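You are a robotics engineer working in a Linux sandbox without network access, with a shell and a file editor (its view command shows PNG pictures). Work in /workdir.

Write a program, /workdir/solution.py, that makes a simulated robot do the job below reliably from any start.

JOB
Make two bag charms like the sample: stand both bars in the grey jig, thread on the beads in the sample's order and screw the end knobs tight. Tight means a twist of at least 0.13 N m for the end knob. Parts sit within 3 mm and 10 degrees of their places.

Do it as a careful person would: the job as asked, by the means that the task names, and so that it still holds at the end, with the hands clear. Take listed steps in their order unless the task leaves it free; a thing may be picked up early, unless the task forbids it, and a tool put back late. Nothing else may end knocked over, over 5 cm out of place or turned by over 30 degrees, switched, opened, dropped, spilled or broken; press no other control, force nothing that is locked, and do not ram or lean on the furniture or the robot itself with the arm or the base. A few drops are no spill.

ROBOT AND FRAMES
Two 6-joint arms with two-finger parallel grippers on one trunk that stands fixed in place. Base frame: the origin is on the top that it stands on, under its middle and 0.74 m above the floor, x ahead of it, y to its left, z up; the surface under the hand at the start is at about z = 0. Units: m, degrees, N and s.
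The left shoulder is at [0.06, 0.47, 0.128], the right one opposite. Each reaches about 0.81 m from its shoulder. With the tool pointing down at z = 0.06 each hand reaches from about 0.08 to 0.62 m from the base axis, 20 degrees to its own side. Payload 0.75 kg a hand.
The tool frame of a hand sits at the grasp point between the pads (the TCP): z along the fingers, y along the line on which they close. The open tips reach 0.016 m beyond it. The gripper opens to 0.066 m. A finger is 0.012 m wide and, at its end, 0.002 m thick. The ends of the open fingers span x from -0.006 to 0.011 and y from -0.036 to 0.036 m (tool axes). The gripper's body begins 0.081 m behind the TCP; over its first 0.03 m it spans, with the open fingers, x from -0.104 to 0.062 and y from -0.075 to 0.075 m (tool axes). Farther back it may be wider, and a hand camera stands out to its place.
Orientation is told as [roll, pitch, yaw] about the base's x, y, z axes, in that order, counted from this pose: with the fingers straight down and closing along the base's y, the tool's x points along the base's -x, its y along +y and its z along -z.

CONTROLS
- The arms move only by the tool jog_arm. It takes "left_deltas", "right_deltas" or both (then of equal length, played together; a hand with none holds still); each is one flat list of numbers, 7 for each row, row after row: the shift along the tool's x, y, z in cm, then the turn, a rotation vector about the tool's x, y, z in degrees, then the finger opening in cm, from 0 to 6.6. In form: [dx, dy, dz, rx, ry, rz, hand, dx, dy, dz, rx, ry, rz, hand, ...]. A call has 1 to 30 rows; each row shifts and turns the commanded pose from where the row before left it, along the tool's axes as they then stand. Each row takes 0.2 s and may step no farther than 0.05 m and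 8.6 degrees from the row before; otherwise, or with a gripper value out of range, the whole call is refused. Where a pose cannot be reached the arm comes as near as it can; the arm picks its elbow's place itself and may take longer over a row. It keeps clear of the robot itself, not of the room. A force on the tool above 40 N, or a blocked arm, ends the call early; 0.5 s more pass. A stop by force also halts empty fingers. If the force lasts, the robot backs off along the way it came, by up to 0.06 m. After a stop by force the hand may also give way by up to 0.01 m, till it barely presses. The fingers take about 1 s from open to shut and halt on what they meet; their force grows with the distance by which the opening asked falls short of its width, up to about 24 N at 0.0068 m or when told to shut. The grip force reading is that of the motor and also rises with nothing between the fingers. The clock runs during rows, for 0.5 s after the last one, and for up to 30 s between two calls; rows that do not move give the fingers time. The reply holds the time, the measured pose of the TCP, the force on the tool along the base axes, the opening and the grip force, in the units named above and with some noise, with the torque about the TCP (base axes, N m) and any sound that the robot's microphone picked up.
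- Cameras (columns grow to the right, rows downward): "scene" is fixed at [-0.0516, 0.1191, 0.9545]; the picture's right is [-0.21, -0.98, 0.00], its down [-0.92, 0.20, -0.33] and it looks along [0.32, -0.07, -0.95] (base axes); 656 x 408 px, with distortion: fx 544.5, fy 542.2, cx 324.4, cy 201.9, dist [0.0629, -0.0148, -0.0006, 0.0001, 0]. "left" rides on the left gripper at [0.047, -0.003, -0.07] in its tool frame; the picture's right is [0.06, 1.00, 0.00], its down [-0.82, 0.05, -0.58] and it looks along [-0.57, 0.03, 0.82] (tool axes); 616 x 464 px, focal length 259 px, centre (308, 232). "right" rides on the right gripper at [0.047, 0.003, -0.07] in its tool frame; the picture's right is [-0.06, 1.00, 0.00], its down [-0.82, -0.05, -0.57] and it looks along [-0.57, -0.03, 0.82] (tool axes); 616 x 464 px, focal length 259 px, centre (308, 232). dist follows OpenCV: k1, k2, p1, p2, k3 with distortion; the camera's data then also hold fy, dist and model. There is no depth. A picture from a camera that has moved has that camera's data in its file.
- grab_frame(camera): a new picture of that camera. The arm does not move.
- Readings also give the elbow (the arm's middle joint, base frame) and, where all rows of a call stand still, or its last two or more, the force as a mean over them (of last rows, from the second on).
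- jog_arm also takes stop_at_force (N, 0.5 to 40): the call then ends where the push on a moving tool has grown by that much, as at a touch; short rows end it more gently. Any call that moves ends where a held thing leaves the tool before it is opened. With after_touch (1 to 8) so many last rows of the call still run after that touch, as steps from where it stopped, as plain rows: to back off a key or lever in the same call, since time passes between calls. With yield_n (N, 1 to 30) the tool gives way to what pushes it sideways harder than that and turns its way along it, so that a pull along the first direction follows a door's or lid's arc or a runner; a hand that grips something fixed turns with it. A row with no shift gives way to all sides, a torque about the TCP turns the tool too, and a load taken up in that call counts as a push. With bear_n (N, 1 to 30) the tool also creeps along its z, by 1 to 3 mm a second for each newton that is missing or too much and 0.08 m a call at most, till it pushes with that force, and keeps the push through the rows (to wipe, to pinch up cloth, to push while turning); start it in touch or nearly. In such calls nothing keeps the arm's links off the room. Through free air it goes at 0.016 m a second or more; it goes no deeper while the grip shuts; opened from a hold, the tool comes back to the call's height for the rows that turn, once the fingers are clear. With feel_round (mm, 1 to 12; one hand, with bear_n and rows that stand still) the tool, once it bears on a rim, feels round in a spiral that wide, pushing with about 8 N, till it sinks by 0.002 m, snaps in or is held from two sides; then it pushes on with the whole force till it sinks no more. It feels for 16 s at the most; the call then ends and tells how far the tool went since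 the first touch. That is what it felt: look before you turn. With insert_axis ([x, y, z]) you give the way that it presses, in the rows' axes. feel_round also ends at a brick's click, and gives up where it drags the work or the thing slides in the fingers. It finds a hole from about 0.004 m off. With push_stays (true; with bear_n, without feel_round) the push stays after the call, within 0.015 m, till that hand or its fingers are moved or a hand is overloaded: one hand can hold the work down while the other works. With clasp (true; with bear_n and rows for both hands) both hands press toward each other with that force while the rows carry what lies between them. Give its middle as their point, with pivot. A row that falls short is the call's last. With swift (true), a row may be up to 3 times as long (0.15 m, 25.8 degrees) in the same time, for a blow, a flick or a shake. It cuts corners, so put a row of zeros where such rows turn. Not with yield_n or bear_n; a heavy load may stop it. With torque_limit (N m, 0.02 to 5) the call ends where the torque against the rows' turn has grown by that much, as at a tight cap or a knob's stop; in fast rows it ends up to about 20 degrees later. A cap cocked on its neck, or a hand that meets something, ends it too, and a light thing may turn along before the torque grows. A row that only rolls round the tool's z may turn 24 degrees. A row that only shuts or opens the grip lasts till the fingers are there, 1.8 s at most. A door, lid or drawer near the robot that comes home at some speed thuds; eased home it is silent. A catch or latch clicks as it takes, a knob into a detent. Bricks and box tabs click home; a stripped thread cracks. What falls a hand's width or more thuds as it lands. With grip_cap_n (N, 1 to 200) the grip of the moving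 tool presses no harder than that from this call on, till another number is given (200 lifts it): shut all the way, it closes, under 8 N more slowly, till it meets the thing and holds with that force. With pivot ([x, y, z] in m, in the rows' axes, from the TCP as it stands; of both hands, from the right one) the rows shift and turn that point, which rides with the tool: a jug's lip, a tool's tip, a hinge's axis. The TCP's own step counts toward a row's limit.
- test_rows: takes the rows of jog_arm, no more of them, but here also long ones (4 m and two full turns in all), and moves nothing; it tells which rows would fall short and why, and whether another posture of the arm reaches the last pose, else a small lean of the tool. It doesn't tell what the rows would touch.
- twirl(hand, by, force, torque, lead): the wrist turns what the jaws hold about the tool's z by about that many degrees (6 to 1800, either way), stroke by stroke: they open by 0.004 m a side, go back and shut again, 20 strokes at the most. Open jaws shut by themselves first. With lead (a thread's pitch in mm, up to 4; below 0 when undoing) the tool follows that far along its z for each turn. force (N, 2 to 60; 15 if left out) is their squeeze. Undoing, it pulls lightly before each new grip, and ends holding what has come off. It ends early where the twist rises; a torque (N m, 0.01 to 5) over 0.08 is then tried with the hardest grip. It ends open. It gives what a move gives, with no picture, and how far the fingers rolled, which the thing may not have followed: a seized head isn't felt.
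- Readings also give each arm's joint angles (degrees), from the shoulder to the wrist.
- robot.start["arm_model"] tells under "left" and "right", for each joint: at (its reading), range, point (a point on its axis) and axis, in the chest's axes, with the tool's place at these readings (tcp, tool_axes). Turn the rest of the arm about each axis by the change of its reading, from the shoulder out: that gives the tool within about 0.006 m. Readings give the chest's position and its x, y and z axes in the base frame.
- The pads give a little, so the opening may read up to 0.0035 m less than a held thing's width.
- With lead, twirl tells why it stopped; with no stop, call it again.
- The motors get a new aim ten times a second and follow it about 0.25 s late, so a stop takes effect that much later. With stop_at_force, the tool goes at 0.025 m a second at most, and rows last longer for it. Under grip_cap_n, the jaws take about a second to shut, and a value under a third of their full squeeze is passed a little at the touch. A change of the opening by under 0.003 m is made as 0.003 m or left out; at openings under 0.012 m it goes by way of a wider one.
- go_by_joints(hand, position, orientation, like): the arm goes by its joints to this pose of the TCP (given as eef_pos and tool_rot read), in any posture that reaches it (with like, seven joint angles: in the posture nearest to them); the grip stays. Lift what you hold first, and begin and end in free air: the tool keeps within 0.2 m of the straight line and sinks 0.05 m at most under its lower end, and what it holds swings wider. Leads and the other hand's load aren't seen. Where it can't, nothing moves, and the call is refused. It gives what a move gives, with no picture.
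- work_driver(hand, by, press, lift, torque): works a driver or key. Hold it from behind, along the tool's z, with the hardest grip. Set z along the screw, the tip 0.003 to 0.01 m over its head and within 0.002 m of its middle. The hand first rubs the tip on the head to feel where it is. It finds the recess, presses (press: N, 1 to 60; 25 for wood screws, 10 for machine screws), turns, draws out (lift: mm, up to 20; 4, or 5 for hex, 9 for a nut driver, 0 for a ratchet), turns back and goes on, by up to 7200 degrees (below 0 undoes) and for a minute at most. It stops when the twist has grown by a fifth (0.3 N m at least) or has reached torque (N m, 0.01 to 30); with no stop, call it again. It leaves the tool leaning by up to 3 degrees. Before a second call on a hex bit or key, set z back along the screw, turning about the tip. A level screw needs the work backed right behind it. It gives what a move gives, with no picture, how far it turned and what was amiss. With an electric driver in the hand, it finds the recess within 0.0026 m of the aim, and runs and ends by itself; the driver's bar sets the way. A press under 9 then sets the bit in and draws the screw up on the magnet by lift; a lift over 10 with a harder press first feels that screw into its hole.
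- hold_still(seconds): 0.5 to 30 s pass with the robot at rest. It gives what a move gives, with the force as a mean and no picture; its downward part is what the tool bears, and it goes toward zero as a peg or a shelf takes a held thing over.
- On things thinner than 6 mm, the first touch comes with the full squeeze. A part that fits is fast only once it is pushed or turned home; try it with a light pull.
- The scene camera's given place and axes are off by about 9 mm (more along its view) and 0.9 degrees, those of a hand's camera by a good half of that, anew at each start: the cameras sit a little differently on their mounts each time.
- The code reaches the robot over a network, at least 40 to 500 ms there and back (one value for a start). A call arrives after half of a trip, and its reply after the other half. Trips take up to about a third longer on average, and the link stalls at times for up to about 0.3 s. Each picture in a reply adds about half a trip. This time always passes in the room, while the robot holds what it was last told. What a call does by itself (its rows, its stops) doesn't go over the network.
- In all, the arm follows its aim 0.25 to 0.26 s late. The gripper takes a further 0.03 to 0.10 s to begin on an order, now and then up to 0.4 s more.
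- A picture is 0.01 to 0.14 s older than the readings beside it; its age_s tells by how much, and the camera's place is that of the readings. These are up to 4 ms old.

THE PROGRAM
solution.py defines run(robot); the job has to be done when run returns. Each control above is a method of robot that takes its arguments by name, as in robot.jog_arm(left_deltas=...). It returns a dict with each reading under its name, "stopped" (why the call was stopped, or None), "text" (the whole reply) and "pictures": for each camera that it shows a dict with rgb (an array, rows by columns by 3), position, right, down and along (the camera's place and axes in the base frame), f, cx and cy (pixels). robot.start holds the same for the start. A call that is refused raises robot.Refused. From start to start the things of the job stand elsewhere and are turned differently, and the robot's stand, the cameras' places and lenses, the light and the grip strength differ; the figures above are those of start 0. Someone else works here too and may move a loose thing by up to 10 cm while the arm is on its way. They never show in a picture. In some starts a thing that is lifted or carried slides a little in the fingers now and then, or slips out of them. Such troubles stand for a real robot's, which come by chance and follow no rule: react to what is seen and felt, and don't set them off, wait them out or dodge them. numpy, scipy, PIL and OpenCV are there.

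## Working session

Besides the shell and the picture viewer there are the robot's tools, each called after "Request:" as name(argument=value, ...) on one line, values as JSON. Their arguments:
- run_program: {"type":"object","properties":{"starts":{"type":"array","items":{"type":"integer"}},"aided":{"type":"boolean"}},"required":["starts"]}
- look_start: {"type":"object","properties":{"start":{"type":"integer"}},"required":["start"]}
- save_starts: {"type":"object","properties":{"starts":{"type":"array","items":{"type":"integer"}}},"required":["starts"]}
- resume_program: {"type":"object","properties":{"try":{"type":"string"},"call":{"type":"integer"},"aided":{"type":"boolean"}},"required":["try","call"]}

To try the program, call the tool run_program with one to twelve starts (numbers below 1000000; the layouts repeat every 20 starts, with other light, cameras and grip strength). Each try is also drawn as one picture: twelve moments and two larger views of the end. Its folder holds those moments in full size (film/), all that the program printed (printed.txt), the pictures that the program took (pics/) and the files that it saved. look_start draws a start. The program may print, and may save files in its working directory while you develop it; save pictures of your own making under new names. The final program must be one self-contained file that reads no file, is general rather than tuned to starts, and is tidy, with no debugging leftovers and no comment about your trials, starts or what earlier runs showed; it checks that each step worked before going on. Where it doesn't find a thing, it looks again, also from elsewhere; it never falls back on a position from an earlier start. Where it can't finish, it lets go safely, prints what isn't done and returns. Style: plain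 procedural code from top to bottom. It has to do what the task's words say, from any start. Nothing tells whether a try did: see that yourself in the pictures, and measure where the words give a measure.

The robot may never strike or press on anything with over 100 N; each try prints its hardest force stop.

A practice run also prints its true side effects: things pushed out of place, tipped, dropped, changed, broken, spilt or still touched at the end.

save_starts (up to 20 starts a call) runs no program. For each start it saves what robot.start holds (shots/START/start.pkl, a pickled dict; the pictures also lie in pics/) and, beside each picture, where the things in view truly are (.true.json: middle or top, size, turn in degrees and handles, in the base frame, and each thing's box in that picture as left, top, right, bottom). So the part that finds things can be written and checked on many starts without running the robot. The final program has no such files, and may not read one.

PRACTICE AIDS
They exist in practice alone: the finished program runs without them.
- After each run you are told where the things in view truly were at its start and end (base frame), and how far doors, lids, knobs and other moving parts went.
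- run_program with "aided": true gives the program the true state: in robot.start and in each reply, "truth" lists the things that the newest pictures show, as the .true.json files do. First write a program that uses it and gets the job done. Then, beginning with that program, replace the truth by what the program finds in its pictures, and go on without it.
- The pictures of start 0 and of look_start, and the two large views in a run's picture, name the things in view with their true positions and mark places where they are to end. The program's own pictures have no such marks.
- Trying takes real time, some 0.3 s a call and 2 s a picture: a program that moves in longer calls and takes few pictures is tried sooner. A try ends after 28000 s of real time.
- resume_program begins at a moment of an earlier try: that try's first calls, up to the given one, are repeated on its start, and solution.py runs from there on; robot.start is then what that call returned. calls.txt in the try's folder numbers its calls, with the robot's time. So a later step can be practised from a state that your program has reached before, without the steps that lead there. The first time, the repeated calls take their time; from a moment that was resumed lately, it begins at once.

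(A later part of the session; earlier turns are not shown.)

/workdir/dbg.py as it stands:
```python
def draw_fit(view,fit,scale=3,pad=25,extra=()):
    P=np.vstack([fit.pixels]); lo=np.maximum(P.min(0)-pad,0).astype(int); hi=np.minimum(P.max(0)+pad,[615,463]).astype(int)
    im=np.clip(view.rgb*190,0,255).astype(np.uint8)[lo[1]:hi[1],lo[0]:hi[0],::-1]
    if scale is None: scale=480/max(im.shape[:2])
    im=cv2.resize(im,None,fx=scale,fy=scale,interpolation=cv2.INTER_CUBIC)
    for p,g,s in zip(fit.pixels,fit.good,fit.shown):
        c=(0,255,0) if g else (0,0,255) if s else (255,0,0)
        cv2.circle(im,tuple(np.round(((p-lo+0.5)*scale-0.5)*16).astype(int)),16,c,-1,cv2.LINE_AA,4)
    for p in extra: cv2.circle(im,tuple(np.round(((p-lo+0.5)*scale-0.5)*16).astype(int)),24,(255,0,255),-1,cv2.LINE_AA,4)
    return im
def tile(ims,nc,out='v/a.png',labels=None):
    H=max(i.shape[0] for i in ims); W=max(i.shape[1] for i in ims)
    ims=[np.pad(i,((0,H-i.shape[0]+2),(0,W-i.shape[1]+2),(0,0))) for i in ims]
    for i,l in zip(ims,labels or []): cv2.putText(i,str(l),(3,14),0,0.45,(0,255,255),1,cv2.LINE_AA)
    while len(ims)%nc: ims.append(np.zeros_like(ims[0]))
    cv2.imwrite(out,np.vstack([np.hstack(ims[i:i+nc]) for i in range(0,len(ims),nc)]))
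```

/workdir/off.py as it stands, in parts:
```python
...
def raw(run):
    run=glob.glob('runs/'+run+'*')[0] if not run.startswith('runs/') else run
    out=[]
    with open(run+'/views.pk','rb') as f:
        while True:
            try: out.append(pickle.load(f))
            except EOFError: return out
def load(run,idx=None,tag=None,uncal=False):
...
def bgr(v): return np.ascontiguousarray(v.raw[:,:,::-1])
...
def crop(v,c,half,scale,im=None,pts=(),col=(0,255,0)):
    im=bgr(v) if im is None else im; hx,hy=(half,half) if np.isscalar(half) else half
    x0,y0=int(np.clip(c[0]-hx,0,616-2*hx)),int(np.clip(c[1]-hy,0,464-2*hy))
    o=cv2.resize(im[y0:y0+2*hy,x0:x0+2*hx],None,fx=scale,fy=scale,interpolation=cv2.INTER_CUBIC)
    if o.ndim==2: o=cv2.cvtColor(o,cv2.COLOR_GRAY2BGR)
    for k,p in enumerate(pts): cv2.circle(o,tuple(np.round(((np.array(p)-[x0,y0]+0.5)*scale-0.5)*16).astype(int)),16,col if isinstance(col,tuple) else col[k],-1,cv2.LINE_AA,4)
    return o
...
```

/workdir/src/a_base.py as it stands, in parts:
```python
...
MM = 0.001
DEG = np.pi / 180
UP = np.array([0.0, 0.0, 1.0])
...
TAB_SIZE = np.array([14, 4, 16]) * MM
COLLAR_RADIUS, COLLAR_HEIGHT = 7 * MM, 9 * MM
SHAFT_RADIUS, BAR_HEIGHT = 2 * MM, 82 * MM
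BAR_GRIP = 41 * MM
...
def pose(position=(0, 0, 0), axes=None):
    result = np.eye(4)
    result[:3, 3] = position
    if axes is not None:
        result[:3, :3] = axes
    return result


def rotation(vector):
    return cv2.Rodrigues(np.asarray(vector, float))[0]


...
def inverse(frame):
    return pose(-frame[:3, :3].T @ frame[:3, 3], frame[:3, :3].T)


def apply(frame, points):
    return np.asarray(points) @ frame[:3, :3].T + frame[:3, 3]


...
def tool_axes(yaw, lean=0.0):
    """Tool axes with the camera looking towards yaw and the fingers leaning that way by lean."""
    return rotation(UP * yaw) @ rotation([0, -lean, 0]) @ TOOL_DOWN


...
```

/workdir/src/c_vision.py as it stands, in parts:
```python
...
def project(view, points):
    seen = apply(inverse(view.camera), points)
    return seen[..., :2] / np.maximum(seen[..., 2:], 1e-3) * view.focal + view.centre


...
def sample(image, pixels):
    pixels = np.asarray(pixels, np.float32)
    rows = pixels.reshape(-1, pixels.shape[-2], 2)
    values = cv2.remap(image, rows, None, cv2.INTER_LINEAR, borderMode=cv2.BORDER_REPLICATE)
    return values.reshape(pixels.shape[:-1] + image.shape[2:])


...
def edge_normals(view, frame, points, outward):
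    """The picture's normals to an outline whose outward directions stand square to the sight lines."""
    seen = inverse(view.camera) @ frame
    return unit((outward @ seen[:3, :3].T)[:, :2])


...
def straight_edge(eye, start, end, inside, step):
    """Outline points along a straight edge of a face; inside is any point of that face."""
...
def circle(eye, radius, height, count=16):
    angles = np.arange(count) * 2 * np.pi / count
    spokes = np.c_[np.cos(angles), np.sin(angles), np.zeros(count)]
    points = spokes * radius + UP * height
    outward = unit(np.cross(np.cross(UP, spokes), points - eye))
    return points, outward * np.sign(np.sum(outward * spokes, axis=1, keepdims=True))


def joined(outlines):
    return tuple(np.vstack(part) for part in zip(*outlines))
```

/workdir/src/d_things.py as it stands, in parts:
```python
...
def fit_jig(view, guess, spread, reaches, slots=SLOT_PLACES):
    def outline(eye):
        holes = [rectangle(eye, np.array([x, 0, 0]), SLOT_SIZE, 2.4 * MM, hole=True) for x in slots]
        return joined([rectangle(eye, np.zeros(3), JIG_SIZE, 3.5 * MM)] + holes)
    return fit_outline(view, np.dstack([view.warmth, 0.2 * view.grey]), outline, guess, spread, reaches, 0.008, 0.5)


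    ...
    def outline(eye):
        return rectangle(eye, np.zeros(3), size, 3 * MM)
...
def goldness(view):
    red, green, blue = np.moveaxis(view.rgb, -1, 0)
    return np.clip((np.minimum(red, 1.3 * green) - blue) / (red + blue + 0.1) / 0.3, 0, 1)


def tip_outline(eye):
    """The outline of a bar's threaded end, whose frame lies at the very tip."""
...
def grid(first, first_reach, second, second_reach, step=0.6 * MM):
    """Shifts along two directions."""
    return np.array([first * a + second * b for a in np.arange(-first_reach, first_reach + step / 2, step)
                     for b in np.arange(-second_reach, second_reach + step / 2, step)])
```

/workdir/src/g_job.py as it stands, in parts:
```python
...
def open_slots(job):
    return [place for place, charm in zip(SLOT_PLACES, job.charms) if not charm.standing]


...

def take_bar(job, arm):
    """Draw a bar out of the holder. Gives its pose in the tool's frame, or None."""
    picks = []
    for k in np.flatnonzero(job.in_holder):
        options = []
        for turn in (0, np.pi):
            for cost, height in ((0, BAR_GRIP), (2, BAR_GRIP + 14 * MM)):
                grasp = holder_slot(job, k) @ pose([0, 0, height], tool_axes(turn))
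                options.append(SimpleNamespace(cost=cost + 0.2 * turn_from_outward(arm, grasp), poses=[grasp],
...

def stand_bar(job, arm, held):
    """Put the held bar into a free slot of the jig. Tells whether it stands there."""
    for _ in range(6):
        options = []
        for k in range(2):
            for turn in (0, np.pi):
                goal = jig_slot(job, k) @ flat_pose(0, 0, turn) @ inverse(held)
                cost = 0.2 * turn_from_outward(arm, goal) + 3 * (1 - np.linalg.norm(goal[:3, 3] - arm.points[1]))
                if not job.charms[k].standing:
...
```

```bash
cd /workdir && ls runs | tail -12; grep -h "held bar" runs/034*/printed.txt | cut -c1-150 | head -40
```

```text
034_start28
034_start29
034_start30
034_start31
034_start32
034_start33
034_start34
035_start25
035_start28
035_start31
036_start28
036_start31
[69 119s v29]   held bar 0.69 0.78 w 2.3 [0.55 0.01 0.27 0.01 0.94 0.01] true-tool [-9.  1. -7.] tilt 1
[74 124s v31]   held bar 0.83 0.72 w 2.3 [ 1.66  0.69  0.38  0.49 -0.06 -0.02] true-tool [-9.  2. -7.] tilt 1
[96 145s v35]   held bar 0.72 0.70 w 2.3 [ 0.63 -0.05 -0.19  0.13  0.26  0.02] true-tool [-8.  3. -6.] tilt 0
[101 150s v37]   held bar 0.58 0.74 w 2.3 [ 1.75  0.15 -0.17  0.18 -0.5  -0.  ] true-tool [-10.   2.  -6.] tilt 0
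[106 153s v39]   held bar 0.69 0.74 w 2.3 [ 2.14  0.02 -0.68  0.15 -0.13 -0.  ] true-tool [-9.  2. -7.] tilt 0
[70 128s v29]   held bar 0.56 0.67 w 2.4 [ 1.38 -0.03 -0.2   0.02 -0.48  0.01] true-tool [-6.  5. -8.] tilt 0
[75 135s v31]   held bar 0.56 0.76 w 2.4 [ 1.05 -0.27 10.32 -0.12 -0.94 -0.01] true-tool [-9.  4. -7.] tilt 0
[97 157s v35]   held bar 0.69 0.63 w 2.4 [ 2.78 -0.05 -4.94  0.01 -0.74 -0.01] true-tool [-7.  6. -6.] tilt 0
[102 162s v37]   held bar 0.53 0.69 w 2.4 [ 0.88 -0.54 -0.83 -0.41 -0.13  0.  ] true-tool [-10.   5.  -6.] tilt 0
[68 112s v29]   held bar 0.67 0.71 w 2.2 [ 2.6   0.14  3.84 -0.02  0.32  0.02] true-tool [ 1.  0. -5.] tilt 0
[73 117s v31]   held bar 0.58 0.72 w 2.2 [ 2.57  0.33 -1.    0.12  0.33 -0.01] true-tool [ 2.  0. -6.] tilt 0
[95 136s v35]   held bar 0.58 0.64 w 2.2 [ 2.28 -0.1   7.63 -0.09  0.49  0.03] true-tool [ 1.  1. -6.] tilt 0
[100 141s v37]   held bar 0.58 0.70 w 2.2 [-3.18 -0.   -0.1  -0.03  0.28  0.01] true-tool [ 2.  0. -6.] tilt 0
[68 123s v29]   held bar 0.64 0.69 w 2.3 [ 1.84  0.14 -0.42 -0.3  -0.93  0.  ] true-tool [-10.   4.  -6.] tilt 0
[73 128s v31]   held bar 0.47 0.67 w 2.3 [ 2.96 -0.01 -9.7  -0.08 -0.16 -0.  ] true-tool [-14.   4.  -6.] tilt 0
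[78 132s v33]   held bar 0.67 0.68 w 2.3 [ 2.62  0.26 -8.99 -0.   -0.48  0.  ] true-tool [-14.   4.  -5.] tilt 0
[83 136s v35]   held bar 0.47 0.65 w 2.3 [ 3.45 -0.06  1.33  0.04 -0.01 -0.01] true-tool [-14.   4.  -6.] tilt 0
[88 140s v37]   held bar 0.47 0.66 w 2.3 [ 3.09  0.01  1.69 -0.14 -0.78  0.  ] true-tool [-14.   4.  -5.] tilt 0
[113 166s v41]   held bar 0.56 0.69 w 2.3 [ 1.92  0.27 -0.91  0.29 -0.84 -0.01] true-tool [-9.  7. -4.] tilt 1
[118 171s v43]   held bar 0.56 0.70 w 2.3 [ 0.17  0.11 -1.37 -0.07  0.   -0.01] true-tool [-13.   7.  -4.] tilt 1
[68 112s v29]   held bar 0.72 0.77 w 2.3 [ 2.86 -0.07 -0.57 -0.35  0.1   0.  ] true-tool [-3. -4. -7.] tilt 0
[73 117s v31]   held bar 0.58 0.76 w 2.3 [ 2.79  0.05 -0.01 -0.22 -0.53 -0.  ] true-tool [-3. -5. -7.] tilt 0
[95 135s v35]   held bar 0.75 0.80 w 2.3 [ 3.   -0.02 -0.63 -0.23 -0.01 -0.01] true-tool [-5. -5. -9.] tilt 1
[100 143s v37]   held bar 0.78 0.78 w 2.3 [ 2.55  0.06  0.25 -0.03 -0.6  -0.02] true-tool [ 1. -6. -7.] tilt 1
[76 118s v33]   held bar 0.56 0.76 w 2.3 [ 1.98  0.04  0.32  0.22 -0.28 -0.02] true-tool [ 4. -3. -4.] tilt 0
[81 122s v35]   held bar 0.61 0.66 w 2.3 [ 1.89  0.66  0.84  0.31 -0.71 -0.01] true-tool [ 4. -1. -4.] tilt 0
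[86 125s v37]   held bar 0.64 0.67 w 2.3 [ 2.   -0.09  0.62  0.04 -0.47 -0.01] true-tool [ 4. -1. -4.] tilt 0
[91 129s v39]   held bar 0.42 0.64 w 2.3 [ 2.13  0.33  0.52  0.34 -0.38 -0.01] true-tool [ 4. -1. -4.] tilt 0
[96 132s v41]   held bar 0.67 0.66 w 2.3 [ 2.07  0.64  0.82  0.49 -0.86 -0.01] true-tool [ 5. -1. -3.] tilt 0
[119 152s v45]   held bar 0.75 0.74 w 2.3 [ 1.84  0.44  0.34  0.09 -0.56 -0.  ] true-tool [ 4. -4. -8.] tilt 0
[124 156s v47]   held bar 0.69 0.68 w 2.3 [ 2.48  0.45 -0.6   0.2   0.26 -0.01] true-tool [ 3. -3. -9.] tilt 0
[76 130s v33]   held bar 0.81 0.79 w 2.4 [-1.18  0.28 -0.55 -0.02 -0.41 -0.05] true-tool [ 11. -10.  -8.] tilt 0
[81 137s v35]   held bar 0.78 0.79 w 2.4 [ 3.37 -0.15  2.01 -0.22 -0.16 -0.02] true-tool [14. -9. -7.] tilt 0
[103 161s v39]   held bar 0.58 0.74 w 2.4 [ 2.63 -0.27  0.71 -0.13 -0.06  0.01] true-tool [ 11.  -8. -22.] tilt 1
[108 169s v41]   held bar 0.56 0.79 w 2.4 [-1.26  0.01 -3.94  0.17 -0.06 -0.  ] true-tool [ 16.  -7. -21.] tilt 0
[68 120s v29]   held bar 0.56 0.68 w 2.4 [ 3.34  0.5  -2.63  0.22 -0.29 -0.  ] true-tool [ 1.  2. -7.] tilt 0
[73 124s v31]   held bar 0.75 0.73 w 2.4 [ 2.87  0.51 -0.79 -0.06 -0.24 -0.01] true-tool [ 1.  2. -6.] tilt 1
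[95 144s v35]   held bar 0.72 0.68 w 2.4 [ 2.91 -0.3  -1.61 -0.07 -0.05  0.02] true-tool [ 1.  2. -7.] tilt 0
[101 154s v37]   held bar 0.75 0.78 w 2.4 [ 2.65  0.01 -1.57  0.06 -0.01 -0.  ] true-tool [ 1.  1. -7.] tilt 0
```

```bash
cd /workdir && grep -n -E "jig |held bar|STANDING| in miss|bar in" runs/034_start31/printed.txt | head -30 | cut -c1-140; cat > t47.py <<'E'
from off import *
ims=[]
for run,idx in (('034_start25',[29,31]),('034_start28',[31,35]),('034_start30',[31,33])):
    V=load(run,idx)
    for k in idx:
        v=V[k]; c=project(v,apply(v.tool,[0,0,0.012]))
        ims.append(crop(v,c,(60,110),3))
tile(ims,6)
E
python t47.py
```

```text
8:[68 112s v29]   held bar 0.72 0.77 w 2.3 [ 2.86 -0.07 -0.57 -0.35  0.1   0.  ] true-tool [-3. -4. -7.] tilt 0
9:[70 115s v30]   jig 0.78 n58 [-0.34  0.16 -0.06  0.01  0.01  0.08]
10:[73 117s v31]   held bar 0.58 0.76 w 2.3 [ 2.79  0.05 -0.01 -0.22 -0.53 -0.  ] true-tool [-3. -5. -7.] tilt 0
11:[73 117s v31]   jig 0.69 n51 [-0.08  0.24  0.77  0.01  0.03  0.13]
12:[78 121s v31]  in miss out/side/up [-0.12  0.49  0.85] rot [ 0.1 -0.2 -0.1] Fz 3.3 w 2.3
13:[80 122s v31] bar in miss out/side/up [ 0.61  0.21 -0.55] rot [ 0.3 -0.2 -0.2] Fz 7.4 w 2.3
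14:[84 126s v32]   jig 0.74 n69 [ 0.67  0.07 -0.88 -0.02 -0.01 -0.25]
15:[84 126s v32] STANDING True
19:[95 135s v35]   held bar 0.75 0.80 w 2.3 [ 3.   -0.02 -0.63 -0.23 -0.01 -0.01] true-tool [-5. -5. -9.] tilt 1
20:[97 142s v36]   jig 0.93 n69 [-0.35 -0.29  0.07 -0.    0.01  0.24]
21:[100 143s v37]   held bar 0.78 0.78 w 2.3 [ 2.55  0.06  0.25 -0.03 -0.6  -0.02] true-tool [ 1. -6. -7.] tilt 1
22:[100 143s v37]   jig 0.84 n56 [ 0.15 -0.06  0.33 -0.    0.   -0.11]
23:[105 148s v37]  in miss out/side/up [-0.48 -0.21 -0.19] rot [-0.   0.1  0. ] Fz 1.7 w 2.3
24:[107 149s v37] bar in miss out/side/up [-0.58 -0.6   0.08] rot [0.2 0.  0. ] Fz -2.1 w 2.3
25:[111 153s v38]   jig 0.93 n75 [-0.74  0.76 -0.26 -0.01  0.1   0.17]
26:[111 153s v38] STANDING True
34:[128 173s v44]   jig 0.81 n67 [ 0.56 -0.2  -0.26 -0.    0.   -0.23]
46:[140 183s v45]   jig 0.79 n66 [ 0.14 -0.34  0.02 -0.    0.01 -0.08]
54:[154 196s v50]   jig 0.80 n66 [ 0.09  0.24 -0.28 -0.01  0.01  0.05]
66:[165 205s v51]   jig 0.88 n73 [-0.53 -0.2   0.05  0.01  0.06 -0.21]
74:[179 218s v56]   jig 0.80 n66 [ 0.48  0.1  -0.03 -0.    0.01  0.23]
86:[191 227s v57]   jig 0.95 n82 [-0.58  0.22 -0.27  0.01  0.08 -0.3 ]
94:[204 239s v62]   jig 0.94 n77 [-0.4  -0.26 -0.66  0.02  0.08 -0.07]
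106:[215 247s v63]   jig 0.82 n69 [0.94 0.22 1.02 0.01 0.   0.34]
114:[229 260s v68]   jig 0.93 n76 [-0.03 -0.23 -0.67  0.    0.05 -0.2 ]
126:[240 269s v69]   jig 0.93 n78 [-0.42 -0.11 -0.47  0.    0.08 -0.13]
134:[253 283s v74]   jig 0.88 n71 [ 0.06  0.17  1.48  0.02 -0.02  0.45]
146:[265 293s v75]   jig 0.98 n83 [ 0.16 -0.19  0.4   0.   -0.01 -0.01]
159:[293 317s v85]   jig 0.88 n71 [ 0.11 -0.31  0.1   0.   -0.    0.02]
171:[307 328s v86]   jig 0.98 n84 [-0.3   0.02  0.54  0.01  0.01 -0.02]
```

View /workdir/v/a.png

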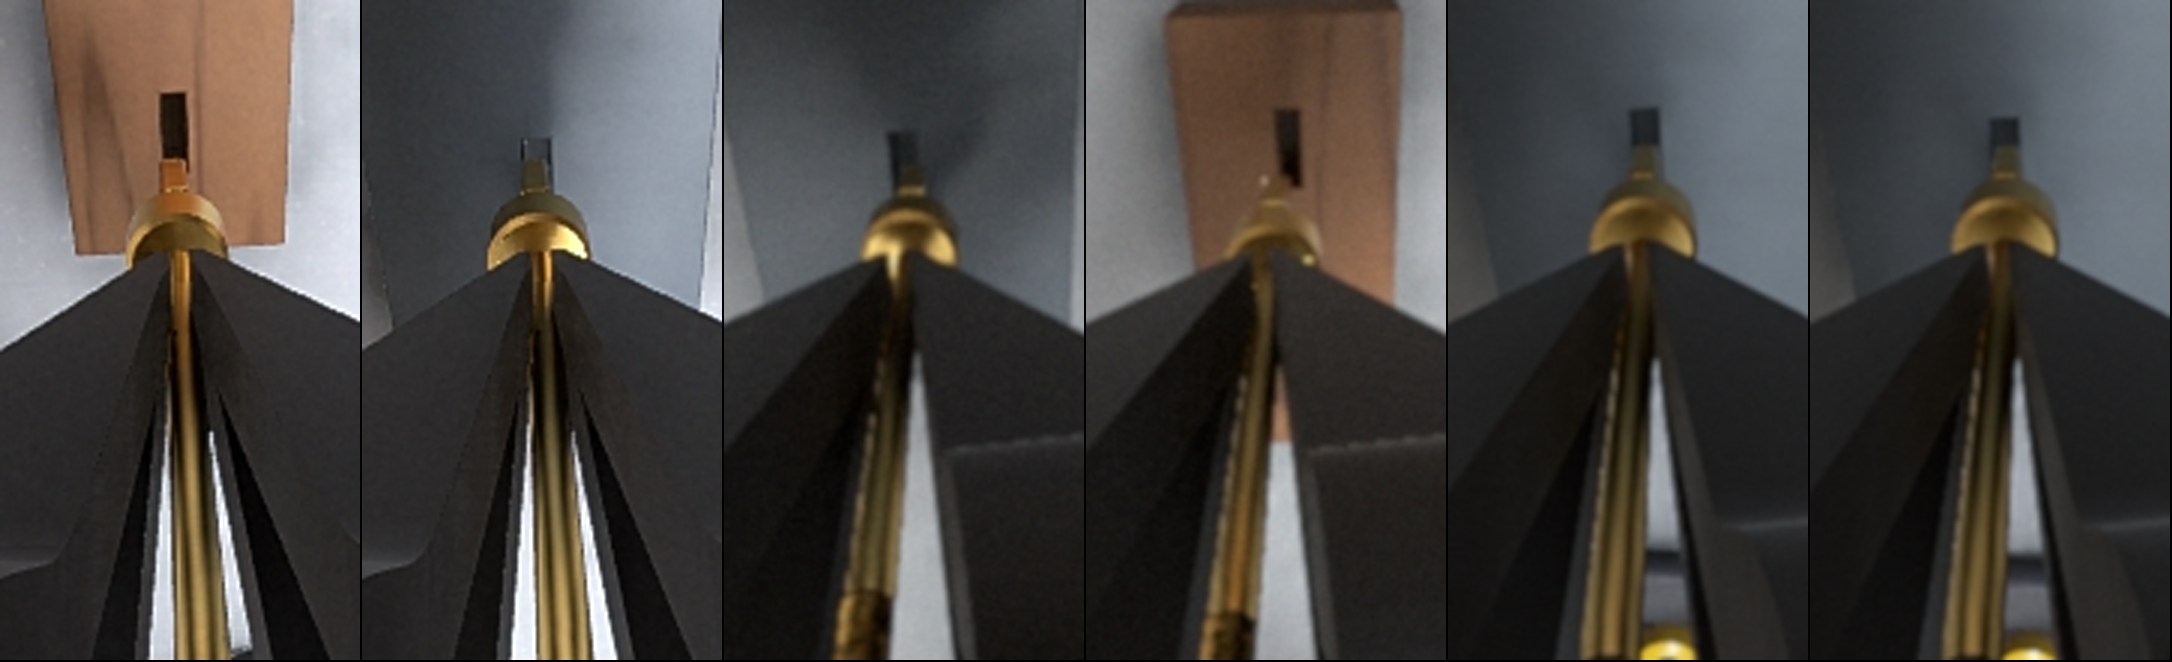

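```bash
cd /workdir && cat > t48.py <<'E'
from off import *
def gold_contrast(view, frame, outline, moves):
    points, outward = outline(apply(inverse(frame), view.camera[:3, 3]))
    normals = 1.2 * edge_normals(view, frame, points, outward)
    pixels = project(view, np.array([apply(move, points) for move in moves]))
    image = goldness(view)
    scores = np.mean(sample(image, pixels - normals) - sample(image, pixels + normals), axis=1)
    return moves[scores.argmax()], scores.max(), pixels[scores.argmax()]
def bar_outline(eye):
    near = np.sign(eye[0]) * TAB_SIZE[0] / 2
    corners = np.array([[near, side * TAB_SIZE[1] / 2, z] for side, z in
                        ((-1, -4 * MM), (-1, -TAB_SIZE[2]), (1, -TAB_SIZE[2]), (1, -4 * MM))])
    tab = [straight_edge(eye, *ends, corners.mean(axis=0), size)
           for ends, size in zip(zip(corners, corners[1:]), (3 * MM, 0.6 * MM, 3 * MM))]
    points, outward = circle(eye, COLLAR_RADIUS, 0.0, 36)
    front = (points[:, 0] / near > 0.2) & (np.abs(points[:, 1]) > 2.5 * MM)
    top, top_outward = tip_outline(eye - UP * BAR_HEIGHT)
    return joined(tab + [(points[front], outward[front]), (top + UP * BAR_HEIGHT, top_outward)])
ims=[]
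for run in sorted(glob.glob('runs/034*')):
    R=raw(run); idx=[k for k,r in enumerate(R) if r['tag'].endswith('stand_bar') and r['arm']['holding']=='bar']
    V=load(run,idx)
    for k in idx[:3]+idx[-1:]:
        v=V[k]
        best=None
        for h in (BAR_GRIP,):
            held=inverse(pose([0,0,h],tool_axes(0)))
            grid_=[(s,p,y) for s in np.arange(-16,14.1,0.5) for p in np.arange(-10,10.1,0.5) for y in (-0.5,0,0.5)]
            moves=[v.tool@pose([0,y*MM,10*MM],rotation([0,p*DEG,0]))@pose([0,0,(s-10)*MM])@held for s,p,y in grid_]
            m,sc,px=gold_contrast(v,v.tool@held,bar_outline,moves)
            g=grid_[[i for i,x in enumerate(moves) if x is m][0]]
        print(run[-2:],k,'%.2f'%sc,g)
        if len(ims)<40 and k==idx[1]: ims.append(crop(v,project(v,apply(v.tool,[0,0,-0.005])),(45,130),3,pts=px))
tile(ims,8)
E
python t48.py | paste - - - -
```

```text
25 30 0.45 (np.float64(-2.5), np.float64(-2.5), 0)	25 31 0.43 (np.float64(-2.5), np.float64(-2.5), 0)	25 36 0.45 (np.float64(-3.0), np.float64(-3.0), 0)	25 39 0.41 (np.float64(-3.5), np.float64(-5.5), -0.5)
28 30 0.53 (np.float64(-1.5), np.float64(-2.5), -0.5)	28 31 0.53 (np.float64(-1.5), np.float64(-2.5), -0.5)	28 36 0.48 (np.float64(-4.0), np.float64(-3.5), 0)	28 37 0.49 (np.float64(-3.5), np.float64(-3.0), 0)
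29 30 0.36 (np.float64(0.0), np.float64(9.5), 0)	29 31 0.35 (np.float64(-1.5), np.float64(4.5), 0.5)	29 36 0.28 (np.float64(-1.5), np.float64(2.5), 0.5)	29 37 0.26 (np.float64(-7.0), np.float64(-4.0), 0.5)
30 30 0.45 (np.float64(-1.5), np.float64(-0.5), 0.5)	30 31 0.48 (np.float64(-2.0), np.float64(-1.5), 0.5)	30 32 0.45 (np.float64(-1.5), np.float64(-0.5), 0.5)	30 43 0.32 (np.float64(-2.0), np.float64(5.0), 0)
31 30 0.46 (np.float64(-5.0), np.float64(-4.0), 0)	31 31 0.49 (np.float64(-5.0), np.float64(-4.0), 0.5)	31 36 0.41 (np.float64(-4.0), np.float64(-3.0), 0)	31 37 0.40 (np.float64(-4.0), np.float64(-3.0), 0)
32 34 0.37 (np.float64(-6.5), np.float64(-4.0), 0.5)	32 35 0.38 (np.float64(-6.5), np.float64(-3.5), 0.5)	32 36 0.37 (np.float64(-6.5), np.float64(-3.5), 0.5)	32 47 0.47 (np.float64(0.0), np.float64(-1.5), 0.5)
33 34 0.52 (np.float64(-1.0), np.float64(-2.0), -0.5)	33 35 0.45 (np.float64(-2.0), np.float64(-4.0), -0.5)	33 40 0.39 (np.float64(13.5), np.float64(-5.0), 0)	33 41 0.49 (np.float64(10.5), np.float64(-3.0), 0)
34 30 0.52 (np.float64(-5.0), np.float64(-3.0), 0.5)	34 31 0.50 (np.float64(-5.0), np.float64(-3.5), 0.5)	34 36 0.53 (np.float64(-2.5), np.float64(-1.5), 0.5)	34 37 0.52 (np.float64(-2.5), np.float64(-1.5), 0.5)
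```

View /workdir/v/a.png

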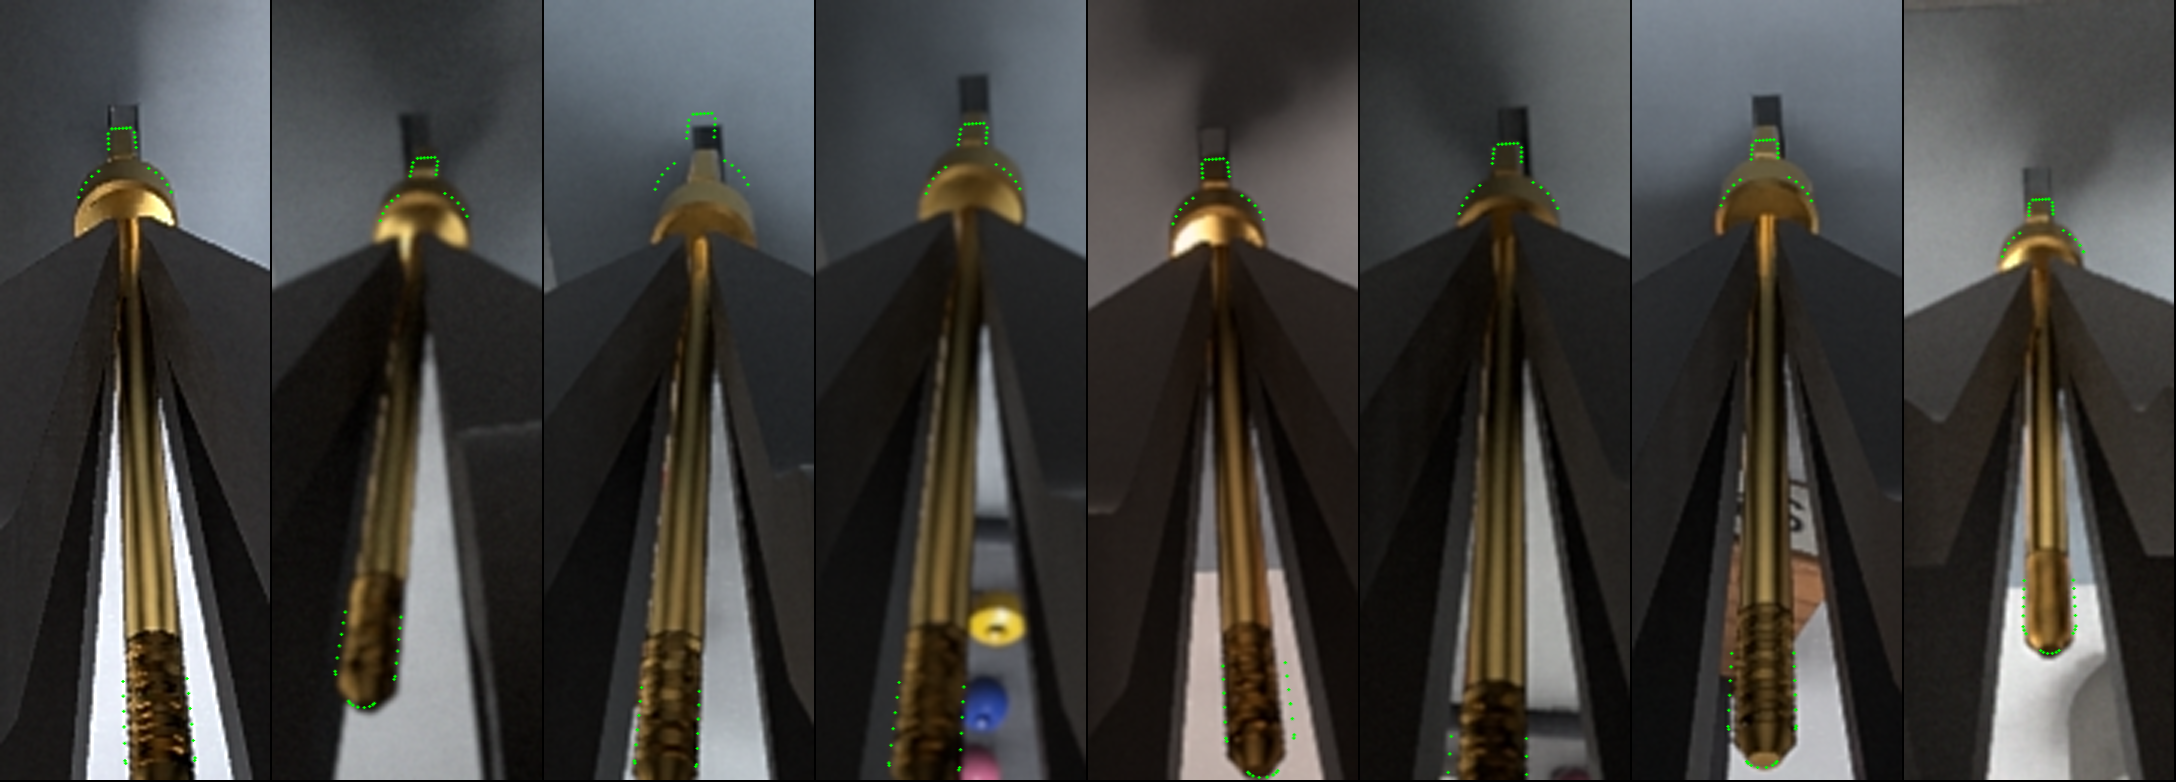

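```bash
cd /workdir && cat > t48.py <<'E'
from off import *
def tip_shift(view, tip, shifts):
    points, outward = tip_outline(view.camera[:3, 3] - tip)
    normals = 1.2 * edge_normals(view, pose(tip), points, outward)
    pixels = project(view, tip + points + shifts[:, None])
    image = goldness(view)
    scores = np.mean(sample(image, pixels - normals) - sample(image, pixels + normals), axis=1)
    return shifts[scores.argmax()], scores.max()
for run in sorted(glob.glob('runs/034*')+glob.glob('runs/03[0-3]*')):
    try: R=raw(run)
    except Exception: continue
    idx=[k for k,r in enumerate(R) if r['tag'].endswith(('stand_bar','take_bar')) and r['arm'].get('holding')=='bar']
    if not idx: continue
    V=load(run,idx); o=[]
    for k in idx[:3]+idx[-2:]:
        v=V[k]
        tip=apply(v.tool,[0,0,BAR_GRIP-BAR_HEIGHT])
        s,sc=tip_shift(v,tip,grid(UP,28*MM,v.tool[:3,1],1.5*MM,0.3*MM)-UP*20*MM)
        o.append('%.2f z%5.1f y%4.1f'%(sc,s[2]/MM,s@v.tool[:3,1]/MM))
    print(run[5:],' | '.join(o))
E
python t48.py
```

```text
032_start1 0.56 z  1.5 y-0.9 | 0.51 z  1.5 y-0.9 | 0.50 z  1.5 y-1.2 | 0.50 z  1.5 y-0.9 | 0.46 z  1.5 y-1.2
032_start2 0.34 z-27.3 y-0.2 | 0.52 z  1.5 y 0.3 | 0.52 z  1.5 y 0.3 | 0.58 z-15.0 y-0.0 | 0.60 z-15.0 y 0.3
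032_start4 0.66 z  1.5 y 0.6 | 0.62 z  1.5 y 0.6 | 0.67 z  1.5 y 0.6 | 0.76 z  1.8 y 0.9 | 0.61 z  1.8 y 0.9
032_start5 0.67 z  0.9 y 1.2 | 0.72 z  0.9 y 1.2 | 0.69 z  0.9 y 1.2 | 0.60 z  1.8 y 1.5 | 0.53 z  1.8 y 1.5
032_start6 0.66 z  0.3 y-0.9 | 0.56 z  0.3 y-0.9 | 0.56 z  0.3 y-0.9 | 0.57 z  0.6 y-0.6 | 0.43 z  0.6 y-0.6
032_start7 0.65 z  2.7 y-1.2 | 0.68 z  2.7 y-1.2 | 0.66 z  2.7 y-1.2 | 0.56 z -0.9 y-1.2 | 0.57 z -0.9 y-1.2
034_start25 0.59 z  1.5 y 0.0 | 0.55 z  1.5 y 0.0 | 0.55 z  1.5 y 0.3 | 0.56 z  1.8 y 0.3 | 0.46 z  1.8 y 0.0
034_start28 0.70 z  0.0 y-0.9 | 0.64 z -0.0 y-0.9 | 0.67 z  0.0 y-0.9 | 0.65 z  1.8 y-0.6 | 0.60 z  1.8 y-0.6
034_start29 0.57 z  3.3 y 0.9 | 0.54 z  3.6 y 0.9 | 0.59 z  3.3 y 0.9 | 0.59 z  2.7 y 0.9 | 0.39 z-32.4 y 0.3
034_start30 0.68 z  1.2 y 0.3 | 0.56 z  1.2 y 0.3 | 0.61 z  1.5 y 0.3 | 0.49 z  3.6 y 0.6 | 0.53 z  3.6 y 0.6
034_start31 0.50 z  2.7 y 0.3 | 0.48 z  2.7 y 0.6 | 0.51 z  2.7 y 0.6 | 0.51 z  2.4 y 0.6 | 0.57 z  2.4 y 0.3
034_start32 0.52 z  4.8 y 0.3 | 0.53 z  4.8 y 0.6 | 0.50 z  4.8 y 0.3 | 0.64 z -0.6 y 0.0 | 0.54 z -0.6 y 0.3
034_start33 0.69 z  0.0 y-0.6 | 0.66 z  0.0 y-0.9 | 0.62 z  0.0 y-0.6 | 0.42 z-19.8 y-0.1 | 0.60 z-12.0 y-0.3
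034_start34 0.72 z  2.4 y 0.3 | 0.70 z  2.4 y 0.3 | 0.71 z  2.4 y 0.3 | 0.78 z  1.2 y 0.6 | 0.69 z  1.5 y 0.6
```

```bash
cd /workdir && grep -h -E "  jig " runs/034_start30/printed.txt | head -9 | cut -c1-100; grep -h -E "  jig " runs/034_start32/printed.txt | head -9 | cut -c1-100; for r in runs/034*; do grep -h "  jig " $r/printed.txt | awk '{print $5}' | sort -n | head -6 | tr '\n' ' '; echo; done; grep -h "stopped" runs/034_start32/printed.txt | cut -c1-170 | head -3; grep -h "^.*holder" runs/034*/printed.txt | awk '{print $5,$NF}' | tr '\n' ' '
cat > t47.py <<'E'
from off import *
ims=[]
for run,idx in (('034_start30',[31,33]),('034_start32',[35,37])):
    V=load(run,idx)
    for k in idx:
        v=V[k]; job=v.job
        spread = np.array([4 * MM, 4 * MM, 1.5 * MM, 0.25 * DEG, 0.25 * DEG, 2 * DEG])
        fit = fit_jig(v, job.jig, spread, (8, 5, 3, 2, 2), open_slots(job))
        im=bgr(v)
        for p,g,s in zip(fit.pixels,fit.good,fit.shown):
            if s: cv2.circle(im,tuple(np.round(p).astype(int)),1,(0,255,0) if g else (0,0,255),-1)
        ims.append(im[:330,100:520])
tile(ims,4)
E
python t47.py
```

```text
[70 125s v30]   jig 0.85 n63 [-0.3  -0.13  0.22  0.    0.02 -0.24]
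[73 128s v31]   jig 0.59 n38 [-0.35  0.11 -0.51 -0.    0.03 -0.05]
[75 129s v32]   jig 0.88 n65 [ 0.09  0.22  0.08  0.    0.03 -0.12]
[78 132s v33]   jig 0.60 n37 [-0.84 -0.66 -0.33  0.01  0.02  0.04]
[80 134s v34]   jig 0.91 n68 [-0.26 -0.33 -0.3  -0.    0.02  0.09]
[83 136s v35]   jig 0.60 n37 [-0.    0.17 -0.02  0.    0.01 -0.11]
[85 138s v36]   jig 0.80 n57 [-0.31  0.21  0.12 -0.    0.01  0.03]
[88 140s v37]   jig 0.68 n42 [ 0.43 -0.22 -0.12 -0.    0.01 -0.07]
[99 151s v38]   jig 0.93 n69 [ 0.07  0.46  0.25  0.01  0.02 -0.03]
[78 120s v34]   jig 0.88 n61 [-0.66  0.19  0.36  0.01 -0.01 -0.07]
[81 122s v35]   jig 0.59 n35 [ 0.17 -0.28 -0.17  0.01 -0.01  0.79]
[83 123s v36]   jig 0.85 n60 [ 0.43  0.12 -0.16  0.02 -0.02  0.1 ]
[86 125s v37]   jig 0.57 n34 [-0.11 -0.4  -0.23  0.   -0.04  0.58]
[88 127s v38]   jig 0.87 n59 [-0.2  -0.13  0.29  0.01 -0.01  0.  ]
[91 129s v39]   jig 0.54 n32 [-0.26 -0.27 -0.04  0.   -0.    0.75]
[93 130s v40]   jig 0.81 n55 [-0.02 -0.04  0.02  0.02 -0.02  0.02]
[96 132s v41]   jig 0.63 n37 [-0.33  0.09  0.2   0.01  0.01  0.03]
[107 142s v42]   jig 0.92 n68 [ 0.54 -0.06 -0.1   0.01  0.03 -0.03]
0.60 0.63 0.66 0.68 0.69 0.76 
0.67 0.79 0.81 0.83 0.85 0.86 
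0.78 0.79 0.82 0.83 0.83 0.85 
0.59 0.60 0.60 0.68 0.75 0.80 
0.69 0.74 0.78 0.79 0.80 0.80 
0.54 0.57 0.59 0.63 0.70 0.81 
0.81 0.86 0.92 0.93 0.99 0.99 
0.71 0.75 0.77 0.84 0.86 0.89 
   [call 130 stopped: stopped in row 3 (right hand): it sank and bears again, or is held from two sides; the commanded pose is now the measured one]
   [call 607 stopped: stopped in row 15 (right hand): the torque grew by the amount asked; the commanded pose is now the measured one]
   [call 618 stopped: stopped in row 4 (right hand): the torque grew by the amount asked; the commanded pose is now the measured one]
0.99 True 0.97 True 1.00 True 0.93 True 0.97 True 0.97 True 0.89 True 0.95 True 0.99 True 0.97 True 1.00 True 1.00 True 0.99 True 0.97 True 0.86 True 0.94 True 0.97 True 0.97 True 0.99 True 0.97 True 0.99 True 0.97 True 1.00 True 0.90 True 0.99 True 0.97 True 0.97 True 0.99 True 0.98 True 0.98 True 1.00 True 0.96 True 
```

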